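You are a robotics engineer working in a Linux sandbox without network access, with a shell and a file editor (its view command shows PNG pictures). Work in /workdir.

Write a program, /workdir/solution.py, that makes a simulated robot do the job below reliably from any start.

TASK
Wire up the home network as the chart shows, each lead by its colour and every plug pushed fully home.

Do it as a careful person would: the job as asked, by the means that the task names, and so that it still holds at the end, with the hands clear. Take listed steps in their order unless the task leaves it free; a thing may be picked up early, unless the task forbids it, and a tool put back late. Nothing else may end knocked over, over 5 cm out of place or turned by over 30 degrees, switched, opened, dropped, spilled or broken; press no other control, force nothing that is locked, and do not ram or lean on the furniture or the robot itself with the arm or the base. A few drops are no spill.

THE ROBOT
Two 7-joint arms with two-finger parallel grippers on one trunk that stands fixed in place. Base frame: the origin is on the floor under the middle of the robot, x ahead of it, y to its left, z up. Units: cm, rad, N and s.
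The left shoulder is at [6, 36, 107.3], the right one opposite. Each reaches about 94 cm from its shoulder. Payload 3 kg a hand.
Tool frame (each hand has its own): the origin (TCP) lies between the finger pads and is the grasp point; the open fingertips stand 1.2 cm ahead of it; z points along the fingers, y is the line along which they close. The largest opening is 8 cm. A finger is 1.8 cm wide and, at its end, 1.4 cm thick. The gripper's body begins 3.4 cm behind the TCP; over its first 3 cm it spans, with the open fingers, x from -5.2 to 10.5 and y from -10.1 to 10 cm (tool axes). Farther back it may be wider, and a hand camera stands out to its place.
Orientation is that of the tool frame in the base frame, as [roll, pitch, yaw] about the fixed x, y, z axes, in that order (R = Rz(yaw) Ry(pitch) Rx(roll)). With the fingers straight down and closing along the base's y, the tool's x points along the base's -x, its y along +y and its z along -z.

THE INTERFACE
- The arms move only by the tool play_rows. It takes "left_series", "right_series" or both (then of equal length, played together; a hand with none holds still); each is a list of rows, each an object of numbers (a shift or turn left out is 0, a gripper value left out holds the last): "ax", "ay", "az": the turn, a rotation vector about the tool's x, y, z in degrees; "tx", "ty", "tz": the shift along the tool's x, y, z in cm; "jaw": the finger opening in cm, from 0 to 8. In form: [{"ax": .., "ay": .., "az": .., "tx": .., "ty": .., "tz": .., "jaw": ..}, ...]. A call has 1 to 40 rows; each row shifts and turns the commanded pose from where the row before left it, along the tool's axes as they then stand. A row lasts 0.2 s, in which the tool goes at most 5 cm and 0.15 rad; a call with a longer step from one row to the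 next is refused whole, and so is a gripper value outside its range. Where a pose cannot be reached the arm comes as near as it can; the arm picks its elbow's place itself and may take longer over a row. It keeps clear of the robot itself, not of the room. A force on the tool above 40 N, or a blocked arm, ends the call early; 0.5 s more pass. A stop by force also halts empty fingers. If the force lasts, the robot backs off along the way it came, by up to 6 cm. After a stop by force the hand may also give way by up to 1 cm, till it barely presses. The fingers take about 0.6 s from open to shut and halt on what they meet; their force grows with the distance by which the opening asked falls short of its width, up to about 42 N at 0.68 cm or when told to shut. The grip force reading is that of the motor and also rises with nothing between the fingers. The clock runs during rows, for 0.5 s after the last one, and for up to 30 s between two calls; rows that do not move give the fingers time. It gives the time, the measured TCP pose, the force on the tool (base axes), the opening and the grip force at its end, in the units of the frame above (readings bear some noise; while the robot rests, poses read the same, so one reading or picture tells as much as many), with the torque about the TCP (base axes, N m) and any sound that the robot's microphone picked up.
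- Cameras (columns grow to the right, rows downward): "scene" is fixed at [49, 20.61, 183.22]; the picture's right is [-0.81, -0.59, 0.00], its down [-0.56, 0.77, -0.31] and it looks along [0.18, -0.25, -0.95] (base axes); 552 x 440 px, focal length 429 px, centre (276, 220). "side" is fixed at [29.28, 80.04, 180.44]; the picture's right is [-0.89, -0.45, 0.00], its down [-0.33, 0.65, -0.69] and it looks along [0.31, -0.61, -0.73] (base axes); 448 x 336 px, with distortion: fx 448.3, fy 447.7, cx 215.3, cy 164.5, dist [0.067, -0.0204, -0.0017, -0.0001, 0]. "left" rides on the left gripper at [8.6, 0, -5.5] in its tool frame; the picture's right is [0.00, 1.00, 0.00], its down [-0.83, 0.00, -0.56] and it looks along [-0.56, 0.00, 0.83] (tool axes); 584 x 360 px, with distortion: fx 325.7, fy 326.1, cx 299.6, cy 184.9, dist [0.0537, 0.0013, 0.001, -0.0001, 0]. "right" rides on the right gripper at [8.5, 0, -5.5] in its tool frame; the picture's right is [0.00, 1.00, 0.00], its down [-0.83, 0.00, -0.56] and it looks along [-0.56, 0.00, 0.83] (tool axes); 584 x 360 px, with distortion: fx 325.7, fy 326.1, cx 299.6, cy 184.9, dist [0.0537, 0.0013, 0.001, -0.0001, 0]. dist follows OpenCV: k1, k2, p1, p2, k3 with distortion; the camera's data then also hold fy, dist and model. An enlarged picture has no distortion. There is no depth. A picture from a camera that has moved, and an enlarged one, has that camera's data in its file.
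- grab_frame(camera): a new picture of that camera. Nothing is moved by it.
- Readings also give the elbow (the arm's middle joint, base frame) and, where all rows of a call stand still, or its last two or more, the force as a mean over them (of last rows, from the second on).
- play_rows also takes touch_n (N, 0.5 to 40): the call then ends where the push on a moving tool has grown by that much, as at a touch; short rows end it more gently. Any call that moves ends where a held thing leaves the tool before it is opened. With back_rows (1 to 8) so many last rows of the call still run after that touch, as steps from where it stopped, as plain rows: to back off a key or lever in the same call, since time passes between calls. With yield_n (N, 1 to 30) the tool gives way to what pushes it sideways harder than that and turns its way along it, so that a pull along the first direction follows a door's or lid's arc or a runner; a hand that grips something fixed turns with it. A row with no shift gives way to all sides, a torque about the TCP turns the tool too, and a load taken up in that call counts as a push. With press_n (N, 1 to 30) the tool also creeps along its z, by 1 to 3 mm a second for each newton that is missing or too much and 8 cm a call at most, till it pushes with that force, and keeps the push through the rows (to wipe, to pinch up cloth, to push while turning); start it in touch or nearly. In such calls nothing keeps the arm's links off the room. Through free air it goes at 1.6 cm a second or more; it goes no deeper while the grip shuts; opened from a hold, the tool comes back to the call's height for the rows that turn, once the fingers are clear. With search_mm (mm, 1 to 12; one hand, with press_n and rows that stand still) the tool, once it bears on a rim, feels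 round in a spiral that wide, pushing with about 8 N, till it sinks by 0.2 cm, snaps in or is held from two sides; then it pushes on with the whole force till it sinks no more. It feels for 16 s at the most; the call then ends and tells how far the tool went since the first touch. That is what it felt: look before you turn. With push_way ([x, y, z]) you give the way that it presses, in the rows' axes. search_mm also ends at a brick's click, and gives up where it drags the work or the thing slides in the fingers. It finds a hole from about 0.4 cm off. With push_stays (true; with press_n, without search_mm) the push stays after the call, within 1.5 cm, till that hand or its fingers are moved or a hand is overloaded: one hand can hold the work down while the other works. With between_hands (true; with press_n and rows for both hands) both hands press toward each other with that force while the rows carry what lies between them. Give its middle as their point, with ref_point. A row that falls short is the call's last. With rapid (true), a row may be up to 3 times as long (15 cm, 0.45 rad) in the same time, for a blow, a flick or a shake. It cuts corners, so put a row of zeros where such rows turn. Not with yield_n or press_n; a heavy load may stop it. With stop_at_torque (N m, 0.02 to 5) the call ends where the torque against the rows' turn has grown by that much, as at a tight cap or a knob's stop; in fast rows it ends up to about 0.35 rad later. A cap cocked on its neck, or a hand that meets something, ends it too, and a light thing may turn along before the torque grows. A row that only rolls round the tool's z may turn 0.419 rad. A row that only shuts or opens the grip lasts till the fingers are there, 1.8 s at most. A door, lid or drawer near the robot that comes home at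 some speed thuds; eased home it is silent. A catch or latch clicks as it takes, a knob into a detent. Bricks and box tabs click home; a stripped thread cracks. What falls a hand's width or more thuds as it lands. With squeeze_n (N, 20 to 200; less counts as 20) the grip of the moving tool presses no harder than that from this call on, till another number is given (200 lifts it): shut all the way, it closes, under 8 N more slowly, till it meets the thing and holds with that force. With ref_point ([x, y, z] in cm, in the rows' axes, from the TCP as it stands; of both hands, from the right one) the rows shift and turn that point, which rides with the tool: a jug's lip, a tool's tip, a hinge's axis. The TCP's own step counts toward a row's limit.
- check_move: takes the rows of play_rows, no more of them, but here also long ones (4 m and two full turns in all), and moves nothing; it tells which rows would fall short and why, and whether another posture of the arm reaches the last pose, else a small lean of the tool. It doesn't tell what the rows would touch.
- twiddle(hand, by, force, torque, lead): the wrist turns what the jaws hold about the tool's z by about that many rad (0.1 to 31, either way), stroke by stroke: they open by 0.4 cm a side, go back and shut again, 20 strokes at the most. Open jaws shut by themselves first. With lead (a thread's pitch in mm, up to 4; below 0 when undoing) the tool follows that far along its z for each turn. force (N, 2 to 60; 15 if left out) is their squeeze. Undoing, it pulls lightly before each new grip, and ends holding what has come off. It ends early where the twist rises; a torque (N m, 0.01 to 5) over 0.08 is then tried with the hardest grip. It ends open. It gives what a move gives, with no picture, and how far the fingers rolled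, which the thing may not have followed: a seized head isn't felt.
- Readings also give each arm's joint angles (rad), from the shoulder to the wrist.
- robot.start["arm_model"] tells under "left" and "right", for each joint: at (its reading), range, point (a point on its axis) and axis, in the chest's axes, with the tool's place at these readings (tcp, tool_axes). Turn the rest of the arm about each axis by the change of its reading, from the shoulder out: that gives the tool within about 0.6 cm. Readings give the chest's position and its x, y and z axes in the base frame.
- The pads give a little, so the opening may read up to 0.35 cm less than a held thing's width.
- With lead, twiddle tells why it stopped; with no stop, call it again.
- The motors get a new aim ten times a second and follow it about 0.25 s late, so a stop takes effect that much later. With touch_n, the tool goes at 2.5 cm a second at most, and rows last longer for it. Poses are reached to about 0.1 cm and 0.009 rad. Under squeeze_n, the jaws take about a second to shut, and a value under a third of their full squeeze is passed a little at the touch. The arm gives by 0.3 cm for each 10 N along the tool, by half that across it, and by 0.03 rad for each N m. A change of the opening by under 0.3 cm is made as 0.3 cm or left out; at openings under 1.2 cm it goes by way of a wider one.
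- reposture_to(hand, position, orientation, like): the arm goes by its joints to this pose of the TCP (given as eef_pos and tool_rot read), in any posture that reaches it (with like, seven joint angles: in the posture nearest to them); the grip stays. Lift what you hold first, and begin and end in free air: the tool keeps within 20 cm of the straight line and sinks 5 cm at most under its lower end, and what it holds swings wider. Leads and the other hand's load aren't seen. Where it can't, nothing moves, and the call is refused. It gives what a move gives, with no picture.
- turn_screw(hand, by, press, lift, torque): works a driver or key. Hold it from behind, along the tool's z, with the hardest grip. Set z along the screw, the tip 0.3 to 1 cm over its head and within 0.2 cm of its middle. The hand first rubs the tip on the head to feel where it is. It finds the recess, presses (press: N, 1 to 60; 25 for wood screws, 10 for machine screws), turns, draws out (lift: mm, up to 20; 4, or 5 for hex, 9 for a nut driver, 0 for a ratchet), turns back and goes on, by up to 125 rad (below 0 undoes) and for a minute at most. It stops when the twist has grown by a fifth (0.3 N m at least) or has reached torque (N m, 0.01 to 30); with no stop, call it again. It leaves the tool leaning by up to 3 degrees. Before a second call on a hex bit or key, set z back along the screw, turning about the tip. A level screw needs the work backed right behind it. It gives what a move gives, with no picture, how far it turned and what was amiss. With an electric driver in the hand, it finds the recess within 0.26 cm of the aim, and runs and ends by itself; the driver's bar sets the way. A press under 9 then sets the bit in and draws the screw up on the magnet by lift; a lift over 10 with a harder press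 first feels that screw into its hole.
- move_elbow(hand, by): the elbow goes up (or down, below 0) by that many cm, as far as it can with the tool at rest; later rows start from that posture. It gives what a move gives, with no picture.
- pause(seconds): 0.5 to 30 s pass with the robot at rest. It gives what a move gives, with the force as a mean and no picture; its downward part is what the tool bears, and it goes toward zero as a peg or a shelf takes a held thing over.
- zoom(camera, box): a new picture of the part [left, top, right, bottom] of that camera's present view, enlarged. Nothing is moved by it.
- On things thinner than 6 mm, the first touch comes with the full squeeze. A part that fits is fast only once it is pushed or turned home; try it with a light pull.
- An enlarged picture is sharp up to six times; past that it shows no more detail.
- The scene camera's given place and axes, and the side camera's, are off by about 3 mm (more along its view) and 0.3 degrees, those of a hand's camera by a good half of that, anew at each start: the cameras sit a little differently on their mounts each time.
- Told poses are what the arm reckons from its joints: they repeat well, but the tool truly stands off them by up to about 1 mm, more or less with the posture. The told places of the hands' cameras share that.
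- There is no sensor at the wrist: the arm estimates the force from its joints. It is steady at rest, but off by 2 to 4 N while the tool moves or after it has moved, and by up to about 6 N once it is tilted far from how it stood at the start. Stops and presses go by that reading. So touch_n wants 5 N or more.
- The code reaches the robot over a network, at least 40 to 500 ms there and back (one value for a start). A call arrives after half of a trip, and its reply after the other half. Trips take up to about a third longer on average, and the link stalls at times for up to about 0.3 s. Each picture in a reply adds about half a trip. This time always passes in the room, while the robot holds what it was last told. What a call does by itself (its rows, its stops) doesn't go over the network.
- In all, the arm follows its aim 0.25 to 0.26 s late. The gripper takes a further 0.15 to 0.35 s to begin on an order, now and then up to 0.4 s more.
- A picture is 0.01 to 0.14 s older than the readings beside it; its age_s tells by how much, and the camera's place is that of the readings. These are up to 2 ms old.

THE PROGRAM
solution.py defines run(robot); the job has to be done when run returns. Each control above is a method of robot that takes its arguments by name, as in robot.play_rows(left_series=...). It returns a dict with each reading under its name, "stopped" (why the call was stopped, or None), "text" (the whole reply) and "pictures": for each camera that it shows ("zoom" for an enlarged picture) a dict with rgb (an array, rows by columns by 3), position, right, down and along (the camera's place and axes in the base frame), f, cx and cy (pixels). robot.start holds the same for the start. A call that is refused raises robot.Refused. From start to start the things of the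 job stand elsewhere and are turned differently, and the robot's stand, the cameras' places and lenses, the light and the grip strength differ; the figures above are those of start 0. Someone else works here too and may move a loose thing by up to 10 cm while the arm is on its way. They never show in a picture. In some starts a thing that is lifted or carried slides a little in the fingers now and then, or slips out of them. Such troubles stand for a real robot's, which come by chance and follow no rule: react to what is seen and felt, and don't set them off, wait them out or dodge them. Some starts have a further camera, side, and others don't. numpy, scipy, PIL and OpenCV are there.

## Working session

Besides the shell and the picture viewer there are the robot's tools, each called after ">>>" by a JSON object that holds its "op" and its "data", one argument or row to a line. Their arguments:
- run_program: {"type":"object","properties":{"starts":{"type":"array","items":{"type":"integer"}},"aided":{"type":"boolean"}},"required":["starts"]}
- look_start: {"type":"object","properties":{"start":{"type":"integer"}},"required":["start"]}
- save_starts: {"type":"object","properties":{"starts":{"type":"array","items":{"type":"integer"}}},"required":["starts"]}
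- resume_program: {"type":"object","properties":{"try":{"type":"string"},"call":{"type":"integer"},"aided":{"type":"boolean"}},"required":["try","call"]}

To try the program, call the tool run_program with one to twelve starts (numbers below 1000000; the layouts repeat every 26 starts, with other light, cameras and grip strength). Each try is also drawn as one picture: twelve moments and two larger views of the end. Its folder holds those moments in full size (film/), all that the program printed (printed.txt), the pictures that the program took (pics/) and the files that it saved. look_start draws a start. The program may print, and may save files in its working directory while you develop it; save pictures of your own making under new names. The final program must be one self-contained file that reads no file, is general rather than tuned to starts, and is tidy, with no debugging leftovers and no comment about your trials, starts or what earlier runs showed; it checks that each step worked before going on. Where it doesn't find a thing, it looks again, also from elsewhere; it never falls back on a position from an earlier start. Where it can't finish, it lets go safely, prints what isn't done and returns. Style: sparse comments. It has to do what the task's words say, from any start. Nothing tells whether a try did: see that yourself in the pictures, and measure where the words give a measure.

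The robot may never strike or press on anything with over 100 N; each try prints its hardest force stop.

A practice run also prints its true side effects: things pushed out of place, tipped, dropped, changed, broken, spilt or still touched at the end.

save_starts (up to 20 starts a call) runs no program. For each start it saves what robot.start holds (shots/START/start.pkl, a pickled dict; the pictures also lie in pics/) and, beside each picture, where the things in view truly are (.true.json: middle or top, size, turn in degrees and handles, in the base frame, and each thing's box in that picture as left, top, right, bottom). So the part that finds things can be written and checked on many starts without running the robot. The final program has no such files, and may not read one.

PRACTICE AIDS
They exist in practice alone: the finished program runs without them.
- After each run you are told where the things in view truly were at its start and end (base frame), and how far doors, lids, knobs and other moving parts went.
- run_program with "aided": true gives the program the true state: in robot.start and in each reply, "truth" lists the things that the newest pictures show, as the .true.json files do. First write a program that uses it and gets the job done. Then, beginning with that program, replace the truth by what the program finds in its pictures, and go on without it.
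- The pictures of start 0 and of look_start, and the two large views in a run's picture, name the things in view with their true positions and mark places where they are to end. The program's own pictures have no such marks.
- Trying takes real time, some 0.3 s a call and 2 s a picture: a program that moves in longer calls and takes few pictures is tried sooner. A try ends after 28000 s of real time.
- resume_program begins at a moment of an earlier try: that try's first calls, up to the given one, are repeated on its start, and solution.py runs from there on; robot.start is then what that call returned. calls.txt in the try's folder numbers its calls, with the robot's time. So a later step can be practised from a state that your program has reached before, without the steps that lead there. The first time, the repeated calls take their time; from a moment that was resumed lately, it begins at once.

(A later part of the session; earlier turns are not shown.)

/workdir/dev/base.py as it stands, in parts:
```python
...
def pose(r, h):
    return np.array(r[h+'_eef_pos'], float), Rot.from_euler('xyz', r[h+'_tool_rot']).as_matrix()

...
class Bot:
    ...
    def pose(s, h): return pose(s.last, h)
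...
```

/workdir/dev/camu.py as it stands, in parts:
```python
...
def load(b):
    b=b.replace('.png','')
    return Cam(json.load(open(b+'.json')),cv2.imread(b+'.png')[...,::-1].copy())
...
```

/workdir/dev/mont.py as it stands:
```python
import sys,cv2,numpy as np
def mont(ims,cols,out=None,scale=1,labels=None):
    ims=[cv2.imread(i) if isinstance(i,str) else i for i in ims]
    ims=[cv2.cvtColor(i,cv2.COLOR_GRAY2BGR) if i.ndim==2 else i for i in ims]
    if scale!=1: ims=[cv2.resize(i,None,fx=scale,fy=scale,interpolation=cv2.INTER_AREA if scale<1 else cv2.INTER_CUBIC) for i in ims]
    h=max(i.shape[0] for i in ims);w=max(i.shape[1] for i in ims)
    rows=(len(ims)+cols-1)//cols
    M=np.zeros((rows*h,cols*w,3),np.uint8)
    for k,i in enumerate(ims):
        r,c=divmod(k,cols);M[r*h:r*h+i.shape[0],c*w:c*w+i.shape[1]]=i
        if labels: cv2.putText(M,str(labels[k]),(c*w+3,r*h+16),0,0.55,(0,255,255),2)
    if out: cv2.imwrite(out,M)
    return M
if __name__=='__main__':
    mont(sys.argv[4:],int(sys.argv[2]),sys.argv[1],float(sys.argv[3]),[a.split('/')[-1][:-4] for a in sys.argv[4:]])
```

View /workdir/v/a.png

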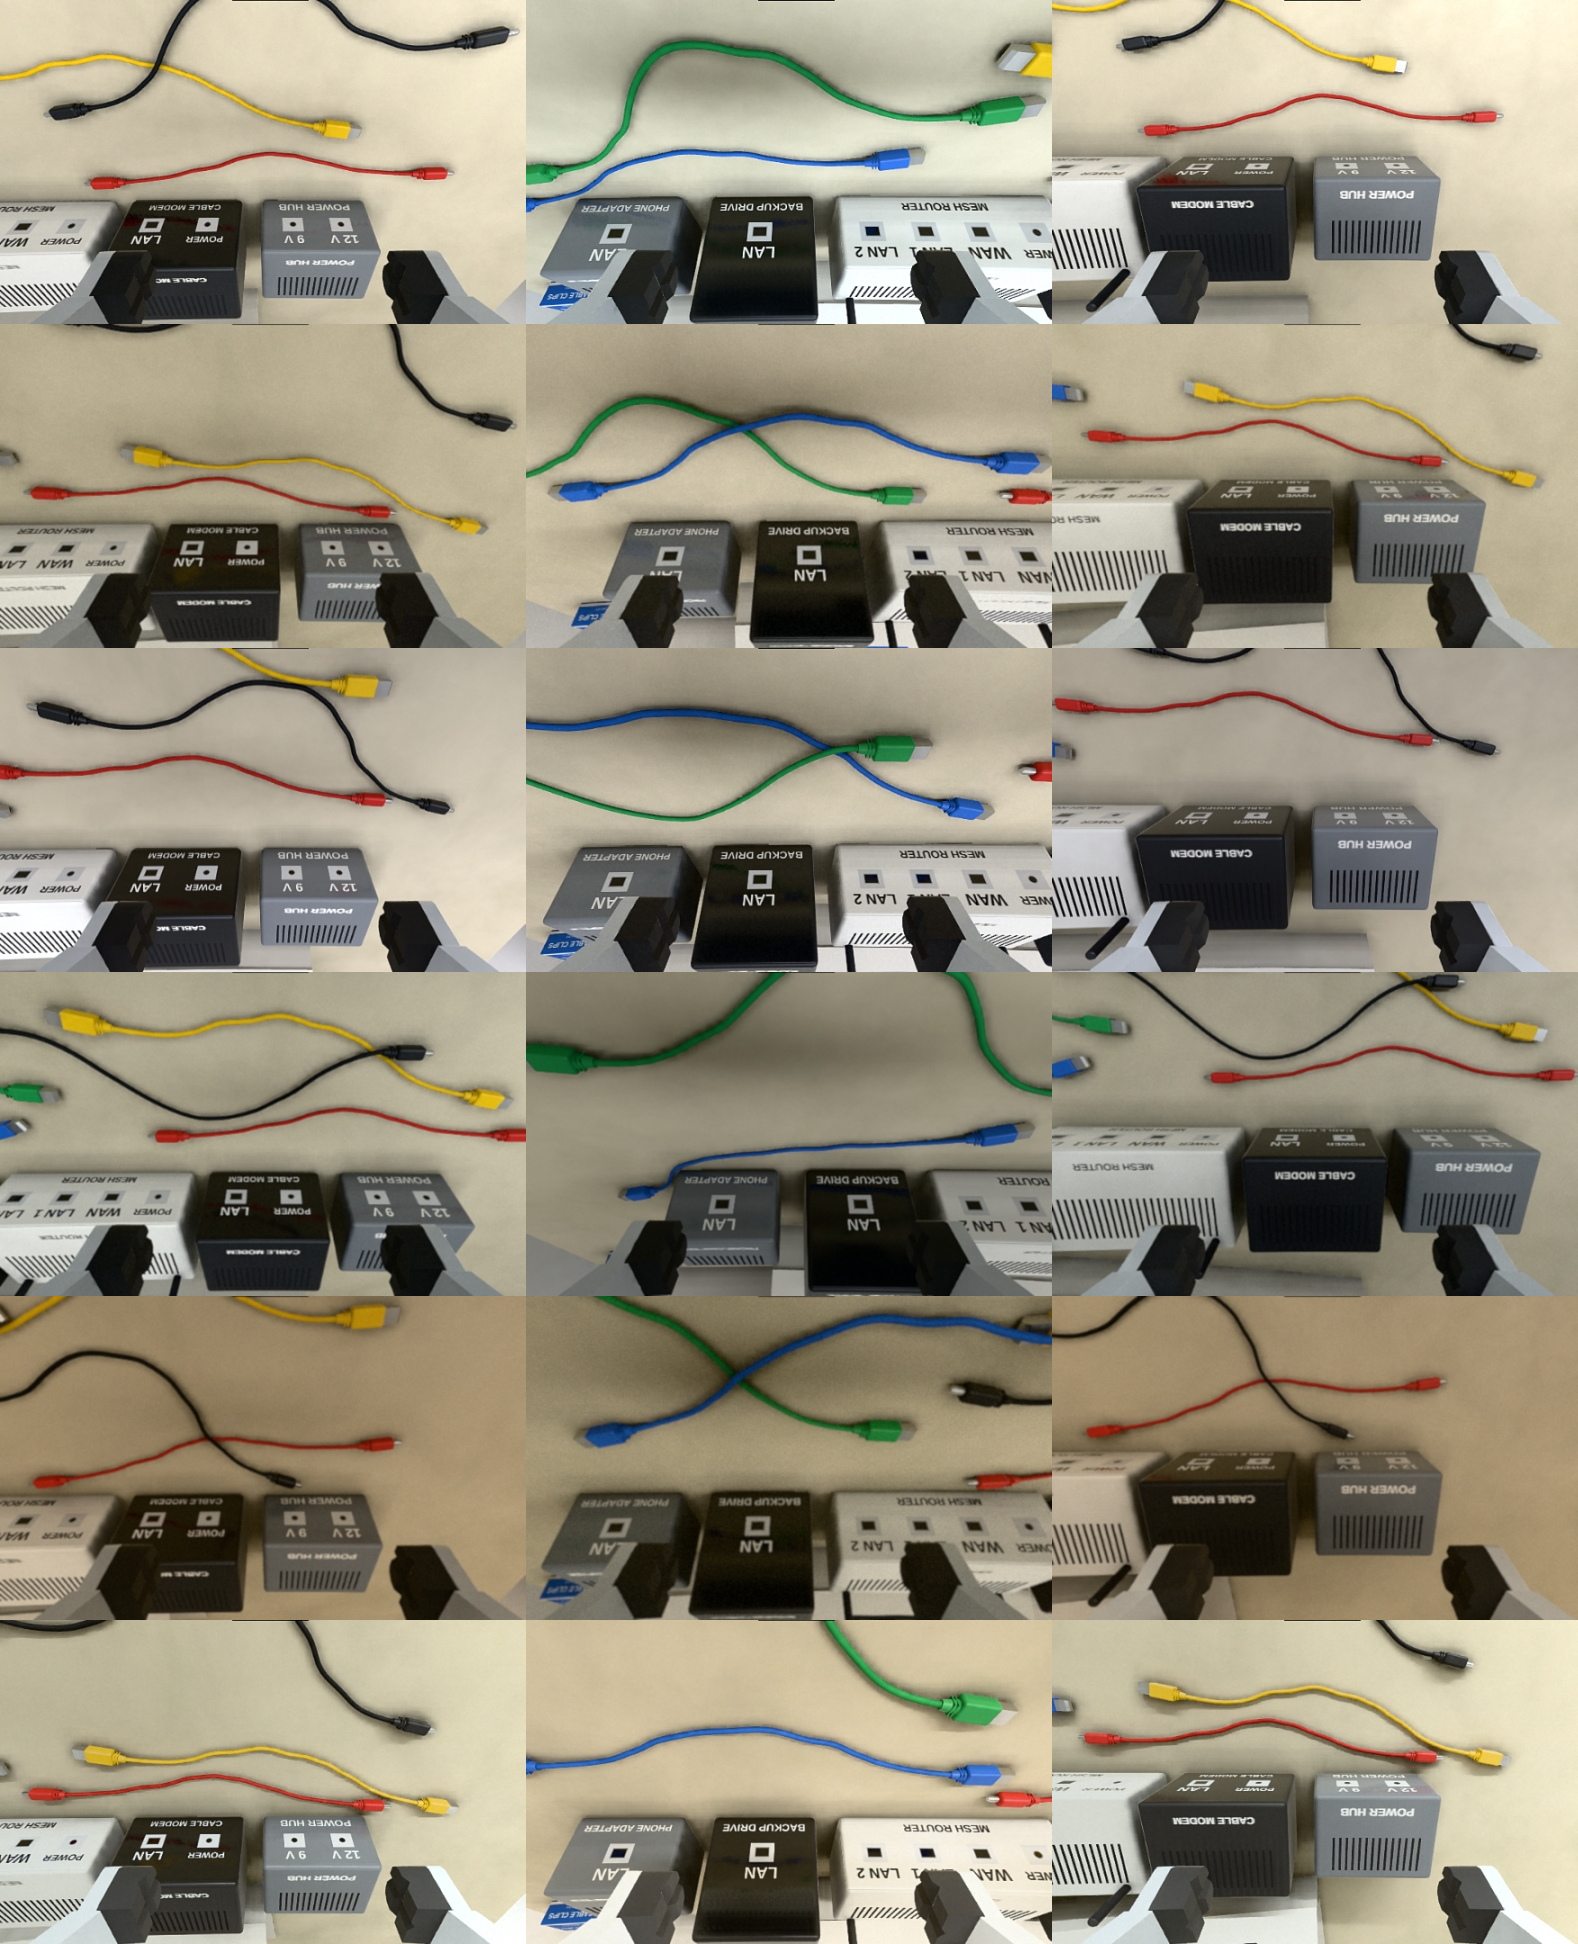

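```bash
cd /workdir; mkdir -p parts; cat > parts/00_head.py <<'E'
"""Wires up the home network: reads the chart, finds ports and leads, and plugs each lead in.

Lengths are in cm. After the survey all poses are in the row frame: its origin is on the table under
the leftmost port, x points into the devices, y to the left and z up.
"""
import itertools
from dataclasses import dataclass

import cv2
import numpy as np
from scipy import ndimage
from scipy.optimize import least_squares
from scipy.sparse.csgraph import dijkstra
from scipy.spatial import cKDTree
from scipy.spatial.transform import Rotation

HANDS = ('left', 'right')
COLOURS = ('red', 'yellow', 'green', 'blue', 'black')
X, Y, UP = np.eye(3)

PORT_HEIGHT = 4.0
PLATE = (2.4, 2.0)
SLOT = (1.3, 0.9)
CORD_RADIUS = 0.25
BOOT = 1.2

# From left to right: name, kinds of its ports, case beyond the outer ports, height.
DEVICES = (
    ('power hub', ('power', 'power'), 3.7, 7.6),
    ('cable modem', ('power', 'lan'), 3.7, 9.6),
    ('mesh router', ('power', 'lan', 'lan', 'lan'), 3.2, 7.6),
    ('backup drive', ('lan',), 5.5, 11.6),
    ('phone adapter', ('lan',), 5.5, 7.6),
)
DEVICE_DEPTH = 13.0
PORT_KINDS = [kind for device in DEVICES for kind in device[1]]


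@dataclass(frozen=True)
class Shape:
    """A plug's measures. Its own frame starts at the front of the body, with x toward the nose."""
    width: float
    height: float
    body: float
    nose: float


SHAPES = {'lan': Shape(1.5, 1.2, 2.6, 1.2), 'power': Shape(1.2, 1.2, 2.4, 1.0)}


def unit(v):
    return v / np.linalg.norm(v, axis=-1, keepdims=True)


def turn(axis, degrees):
    return Rotation.from_rotvec(np.radians(degrees) * axis).as_matrix()


def along(heading):
    return np.array([np.cos(np.radians(heading)), np.sin(np.radians(heading)), 0.0])


def heading_of(v):
    return np.degrees(np.arctan2(v[..., 1], v[..., 0]))


def wrap(degrees):
    return (degrees + 180) % 360 - 180


def tool_axes(heading, tilt):
    """Fingers down, their tips leaning forward by tilt, the camera behind them."""
    return turn(UP, heading) @ turn(Y, -tilt) @ np.diag([-1.0, 1.0, -1.0])


def lattice(*axes):
    return np.stack(np.meshgrid(*axes, indexing='ij'), -1)


def sample(image, uv, outside=0.0):
    """Bilinear values of an image at pixel places of any shape."""
    flat = uv.reshape(-1, 2).astype(np.float32)
    padded = np.concatenate([flat, np.zeros((-len(flat) % 512, 2), np.float32)]).reshape(-1, 512, 2)
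    values = cv2.remap(image, padded, None, cv2.INTER_LINEAR, borderValue=(outside,) * 3)
    return values.reshape((-1,) + image.shape[2:])[:len(flat)].reshape(uv.shape[:-1] + image.shape[2:])


class Frame:
    """A rigid frame, given in its parent's coordinates."""

    def __init__(self, origin=(0, 0, 0), axes=np.eye(3)):
        self.origin = np.array(origin, float)
        self.axes = np.array(axes, float)

    def out(self, points):
        return np.asarray(points) @ self.axes.T + self.origin

    def into(self, points):
        return (np.asarray(points) - self.origin) @ self.axes

    def __matmul__(self, child):
        return Frame(self.out(child.origin), self.axes @ child.axes)

    def inverse(self):
        return Frame(-self.origin @ self.axes, self.axes.T)

    def shifted(self, by):
        return Frame(self.origin + by, self.axes)


E
cat > parts/10_view.py <<'E'
class View:
    """A picture with its camera model and the masks of the leads' colours."""

    def __init__(self, picture, world, tint=None):
        self.rgb = np.asarray(picture['rgb'], np.float32)
        axes = Rotation.from_matrix(np.array([picture[k] for k in ('right', 'down', 'along')]).T).as_matrix()
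        self.pose = world.inverse() @ Frame(picture['position'], axes)
        self.focal = np.array([picture['f'], picture.get('fy', picture['f'])])
        self.centre = np.array([picture['cx'], picture['cy']]) - 0.5
        self.dist = np.array(picture.get('dist', np.zeros(5)), float)
        self.size = np.array(self.rgb.shape[1::-1])
        self.tint = self.main_tint() if tint is None else tint
        self.masks = self.classify()
        self.blind = np.zeros(self.rgb.shape[:2], bool)

    def main_tint(self):
        """The commonest colour among the brighter pixels, which is the table's."""
        pixels = cv2.blur(self.rgb, (5, 5))[::4, ::4].reshape(-1, 3) + 1
        pixels = pixels[(pixels.mean(1) > 0.5 * np.median(pixels)) & (pixels.max(1) < 254)]
        chroma = np.log(pixels[:, ::2] / pixels[:, 1:2])
        tree = cKDTree(chroma)
        mode = chroma[::10][np.argmax(tree.query_ball_point(chroma[::10], 0.035, return_length=True))]
        tint = np.median(pixels[tree.query_ball_point(mode, 0.05)], 0)
        return tint / tint.mean()

    def classify(self):
        flat = cv2.GaussianBlur(self.rgb, (0, 0), 0.5) / self.tint.astype(np.float32)
        high, low = flat.max(2), flat.min(2)
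        saturation = (high - low) / (high + 8)
        hue = cv2.cvtColor(flat / 400, cv2.COLOR_RGB2HSV)[..., 0]
        grey = flat.mean(2)
        self.plain = (saturation < 0.11) & (grey > 0.45 * np.percentile(grey, 70))
        weight = cv2.resize(self.plain.astype(np.float32), None, fx=0.125, fy=0.125, interpolation=cv2.INTER_AREA)
        total = cv2.resize(grey * self.plain, None, fx=0.125, fy=0.125, interpolation=cv2.INTER_AREA)
        total, weight = (sum(k * cv2.GaussianBlur(a, (0, 0), s) for k, s in ((1, 2), (0.01, 20))) for a in (total, weight))
        light = cv2.resize((total + 1e-6 * np.median(grey)) / (weight + 1e-6), tuple(self.size))
        self.value = high / light
        vivid = (saturation > 0.5) & (high - low > 0.22 * light)
        masks = {
            'red': vivid & ((hue < 20) | (hue > 320)),
            'yellow': vivid & (hue > 28) & (hue < 75) & (self.value > 0.55),
            'green': vivid & (hue > 100) & (hue < 175),
            'blue': vivid & (hue > 200) & (hue < 260) & (saturation > 0.58),
        }
        coloured = cv2.dilate(np.any(list(masks.values()), 0).astype(np.uint8), np.ones((3, 3), np.uint8))
        masks['black'] = (grey < 0.5 * light) & (high - low < 0.22 * light) & (coloured == 0)
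        return masks

    def project(self, points):
        """Pixel places and depths of points; those behind the camera land far outside."""
        local = self.pose.into(points)
        depth = local[..., 2]
        x, y = (np.clip(local[..., k] / np.maximum(depth, 1e-3), -3, 3) for k in (0, 1))
        if self.dist.any():
            k1, k2, p1, p2, k3 = self.dist[:5]
            r2 = np.minimum(x * x + y * y, 2)
            gain = 1 + r2 * (k1 + r2 * (k2 + r2 * k3))
            x, y = (x * gain + 2 * p1 * x * y + p2 * (r2 + 2 * x * x),
                    y * gain + 2 * p2 * x * y + p1 * (r2 + 2 * y * y))
        return np.stack([x, y], -1) * self.focal + self.centre, depth

    def rays(self, uv):
        ideal = (np.asarray(uv, float) - self.centre) / self.focal
        flat = ideal.reshape(-1, 1, 2)
        if self.dist.any():
            flat = cv2.undistortPoints(flat, np.eye(3), self.dist)
        local = np.concatenate([flat.reshape(ideal.shape), np.ones(ideal.shape[:-1] + (1,))], -1)
        return local @ self.pose.axes.T

    def meet(self, uv, axis, level):
        """Where the pixels' rays meet the plane at that level of an axis."""
        rays = self.rays(uv)
        return self.pose.origin + rays * ((level - self.pose.origin[axis]) / rays[..., axis])[..., None]

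    def shows(self, uv, margin=1):
        return np.all((uv >= margin) & (uv <= self.size - 1 - margin), -1)


E
cat > parts/20_ports.py <<'E'
def table_height(views):
    """The level at which the coloured leads of all pictures fall together."""
    spots = []
    for view in views:
        spots.append({c: np.argwhere(view.masks[c])[::4, ::-1] for c in COLOURS[:4]})
    levels = np.arange(40.0, min(view.pose.origin[2] for view in views) - 10, 0.25)
    votes = np.zeros(len(levels))
    for (a, b), colour in itertools.product(itertools.permutations(range(len(views)), 2), COLOURS[:4]):
        if len(spots[a][colour]):
            target = cv2.GaussianBlur(views[b].masks[colour].astype(np.float32), (0, 0), 2)
            rays, eye = views[a].rays(spots[a][colour]), views[a].pose.origin
            points = eye + rays * ((levels[:, None] - eye[2]) / rays[:, 2])[..., None]
            votes += sample(target, views[b].project(points)[0]).sum(1)
    return levels[np.argmax(votes)] - 0.5


def port_response(view, centres, kind, across):
    """How clearly the picture shows a dark hole in an even, bright plate at each of the centres."""
    grey = cv2.GaussianBlur(view.rgb.mean(2), (0, 0), 0.4) + 12
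    rim = [(a * 0.95, b * 0.72) for a in (-1, -0.5, 0, 0.5, 1) for b in (-1, 0, 1) if abs(a) == 1 or b]
    hole = [(0, 0)]
    (hole if kind == 'lan' else rim).extend([(-0.4, 0), (0.4, 0)] if kind == 'lan' else [(-0.62, 0), (0.62, 0)])
    uv = view.project(centres)[0]
    step_across, step_up = (view.project(centres + d)[0] - uv for d in (across, UP))
    rim, hole = ([sample(grey, uv + a * step_across + b * step_up) for a, b in part] for part in (rim, hole))
    return np.clip((np.min(rim, 0) - np.max(hole, 0)) / (np.max(rim, 0) + 1), 0, 1)


def port_spots(view, level):
    """Likely ports, as places at the given level with their kind and score."""
    eye = view.pose.origin
    centres = lattice(eye[0] + np.arange(10, 55, 0.1), eye[1] + np.arange(-35, 35, 0.1), [level])[:, :, 0]
    scores = np.array([port_response(view, centres, kind, Y) for kind in SHAPES])
    best = cv2.GaussianBlur(scores.max(0), (0, 0), 1.2)
    peaks = np.argwhere((best == ndimage.maximum_filter(best, 25)) & (best > 0.15))
    return [(centres[i, j], list(SHAPES)[np.argmax(scores[:, i, j])], best[i, j]) for i, j in peaks]


def port_outline(kind):
    """Points on the hole's edge, across and up, with their outward normals."""
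    if kind == 'power':
        normals = np.array([along(a)[:2] for a in range(0, 360, 20)])
        return 0.34 * normals, normals
    spread = np.linspace(-0.6, 0.6, 5)
    pairs = [((s, t), (s, 0)) for s in (-1, 1) for t in spread] + [((t, s), (0, s)) for s in (-1, 1) for t in spread]
    points, normals = np.array(pairs).transpose(1, 0, 2)
    return points * SLOT / 2, normals


def centre_port(view, centre, kind, across):
    """Moves a port's centre within the face till the picture is symmetric about it."""
    points, normals = port_outline(kind)
    plane = np.array([across, UP])
    grey = cv2.GaussianBlur(view.rgb.mean(2), (0, 0), 0.5)
    reach = np.linspace(-0.3, 0.3, 13)[:, None, None]
    for _ in range(6):
        profiles = sample(grey, view.project(centre + (points + reach * normals) @ plane)[0])
        dark, bright = np.percentile(profiles[0], 30), np.median(profiles[-1])
        edges = 0.6 * np.clip((bright - profiles) / max(bright - dark, 1), 0, 1).mean(0)
        shift = np.linalg.lstsq(np.c_[normals, np.ones(len(normals))], edges, rcond=None)[0][:2]
        centre = centre + shift @ plane
    return centre


def triangulate(sights):
    """The point nearest to all (eye, point) lines of sight."""
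    squash = [np.eye(3) - np.outer(unit(p - eye), unit(p - eye)) for eye, p in sights]
    return np.linalg.lstsq(sum(squash), sum(m @ eye for m, (eye, _) in zip(squash, sights)), rcond=None)[0]


def find_ports(views, table):
    """The ports from left to right, or None if they aren't all seen in a row."""
    spots = [(view, *spot) for view in views for spot in port_spots(view, table + PORT_HEIGHT)]
    groups = []
    for spot in sorted(spots, key=lambda s: -s[3]):
        near = [g for g in groups if np.all(np.abs(g[0][1] - spot[1]) < (2.0, 1.2, 1))]
        if not near:
            groups.append([spot])
        elif all(spot[0] is not other[0] for other in near[0]):
            near[0].append(spot)
    groups = [g for g in groups if len(g) > 1]
    if len(groups) < len(PORT_KINDS):
        return None
    places = np.array([np.mean([s[1] for s in g], 0) for g in groups])
    weights = np.array([sum(s[3] for s in g) for g in groups])
    lines = [np.linalg.norm(np.cross(places - a, unit(b - a)), axis=1) < 0.8 for a, b in itertools.combinations(places, 2)]
    in_line = max(lines, key=lambda line: weights[line].sum())
    chosen = sorted(np.argsort(-weights * in_line)[:len(PORT_KINDS)], key=lambda i: -places[i, 1])
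    kinds = [max(SHAPES, key=lambda k: sum(s[3] for s in groups[i] if s[1 + 1] == k)) for i in chosen]
    if kinds != PORT_KINDS or not in_line[chosen].all():
        return None
    across = unit(places[chosen[0]] - places[chosen[-1]])
    return np.array([triangulate([(s[0].pose.origin, centre_port(s[0], s[1], kind, across)) for s in groups[i]])
                     for i, kind in zip(chosen, kinds)])


E
cat > dev/lib.py <<'E'
import glob, json, os, sys, pickle
sys.path.insert(0, '/workdir/dev')
from mont import mont
exec(''.join(open(f).read() for f in sorted(glob.glob('/workdir/parts/*.py'))))
np.set_printoptions(precision=2, suppress=True, linewidth=200)
def pic(f):
    d = json.load(open(f[:-4]+'.json')); d['rgb'] = cv2.imread(f)[..., ::-1].copy(); return d
PAL = dict(red=(0,0,255), yellow=(0,220,255), green=(0,200,0), blue=(255,80,0), black=(0,0,0))
def maskim(v):
    o = np.full(v.rgb.shape, 255, np.uint8); o[v.plain] = 215
    for c, m in v.masks.items(): o[m] = PAL[c]
    o[v.blind] = (255,150,255)
    return o
E
cd dev; cat > t1.py <<'E'
from lib import *
import time
ims=[]
for s in (0,1,2,7,11,15,17,21,22,23,24,25):
    F=sorted(glob.glob(f'../data/006_start{s}/*.png'))
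    V={os.path.basename(f):View(pic(f),Frame()) for f in F}
    t=time.time()
    z=table_height([V['000_left.png'],V['000_right.png'],V['000_scene.png']])
    H=[v for k,v in V.items() if 'left' in k or 'right' in k]
    P=find_ports(H[2:6]+H[:2],z)
    print(s,z,'%.1f'%(time.time()-t), None if P is None else (P[0],P[-1],P[:,1]-P[0,1],P[:,0].std().round(2),P[:,2].mean().round(2)))
    if s in (2,21,22,23): ims+=[maskim(H[2]),maskim(H[5]),maskim(H[0])]
mont(ims,3,'../v/a.png')
E
python3 t1.py
```

```text
0 73.75 1.1 (array([77.77, 22.21, 77.95]), array([ 77.72, -49.45,  78.54]), array([  0.  ,  -5.62, -15.67, -21.99, -30.98, -36.17, -41.26, -46.49, -57.72, -71.66]), np.float64(0.1), np.float64(78.24))
1 74.25 1.1 (array([77.59, 32.16, 78.35]), array([ 78.33, -39.05,  78.2 ]), array([  0.  ,  -5.52, -15.53, -21.94, -30.8 , -35.96, -41.12, -46.23, -57.22, -71.22]), np.float64(0.23), np.float64(78.31))
2 74.5 1.0 (array([78.46, 32.42, 77.75]), array([ 77.48, -39.31,  78.4 ]), array([  0.  ,  -5.72, -15.75, -22.05, -31.  , -36.19, -41.37, -46.57, -57.78, -71.73]), np.float64(0.29), np.float64(78.31))
7 74.5 1.0 (array([77.97, 36.92, 78.17]), array([ 78.05, -34.68,  78.26]), array([  0.  ,  -5.55, -15.56, -21.96, -30.95, -36.15, -41.35, -46.53, -57.64, -71.6 ]), np.float64(0.05), np.float64(78.2))
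11 73.25 1.0 (array([78.27, 27.14, 77.87]), array([ 78.08, -19.33,  78.58]), array([  0.  ,  -5.59, -15.46, -21.92, -30.86, -36.04, -35.93, -40.13, -41.1 , -46.47]), np.float64(0.76), np.float64(78.03))
15 74.5 1.0 (array([77.98, 22.46, 78.31]), array([ 77.2 , -49.27,  79.3 ]), array([  0.  ,  -5.6 , -15.59, -22.1 , -31.13, -36.37, -41.67, -46.9 , -58.13, -71.73]), np.float64(0.28), np.float64(78.45))
17 74.25 1.1 (array([78.16, 32.27, 78.25]), array([ 77.99, -39.58,  78.24]), array([  0.  ,  -5.59, -15.59, -21.97, -30.96, -36.16, -41.4 , -46.6 , -57.85, -71.86]), np.float64(0.08), np.float64(78.23))
21 74.0 1.0 (array([78.13, 42.18, 78.29]), array([ 78.01, -29.52,  78.16]), array([  0.  ,  -5.62, -15.62, -22.03, -31.03, -36.22, -41.43, -46.61, -57.79, -71.7 ]), np.float64(0.07), np.float64(78.31))
22 74.25 1.0 (array([77.6 , 32.55, 78.34]), array([ 78.09, -39.53,  78.19]), array([  0.  ,  -5.55, -15.57, -21.99, -31.18, -36.42, -41.64, -46.88, -58.11, -72.08]), np.float64(0.18), np.float64(78.14))
23 74.5 1.1 (array([77.75, 32.57, 78.04]), array([ 78.02, -39.4 ,  78.42]), array([  0.  ,  -5.61, -15.62, -22.01, -31.  , -36.21, -41.43, -46.65, -57.91, -71.97]), np.float64(0.1), np.float64(78.16))
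24 73.5 1.0 (array([78.13, 27.22, 78.17]), array([ 77.6 , -44.54,  78.18]), array([  0.  ,  -5.6 , -15.59, -21.9 , -30.97, -36.14, -41.34, -46.54, -57.74, -71.76]), np.float64(0.24), np.float64(78.25))
25 74.0 1.0 (array([78.11, 22.56, 78.33]), array([ 78.13, -49.61,  78.29]), array([  0.  ,  -5.61, -15.61, -22.01, -31.04, -36.27, -41.61, -46.83, -58.04, -72.17]), np.float64(0.1), np.float64(78.36))
```

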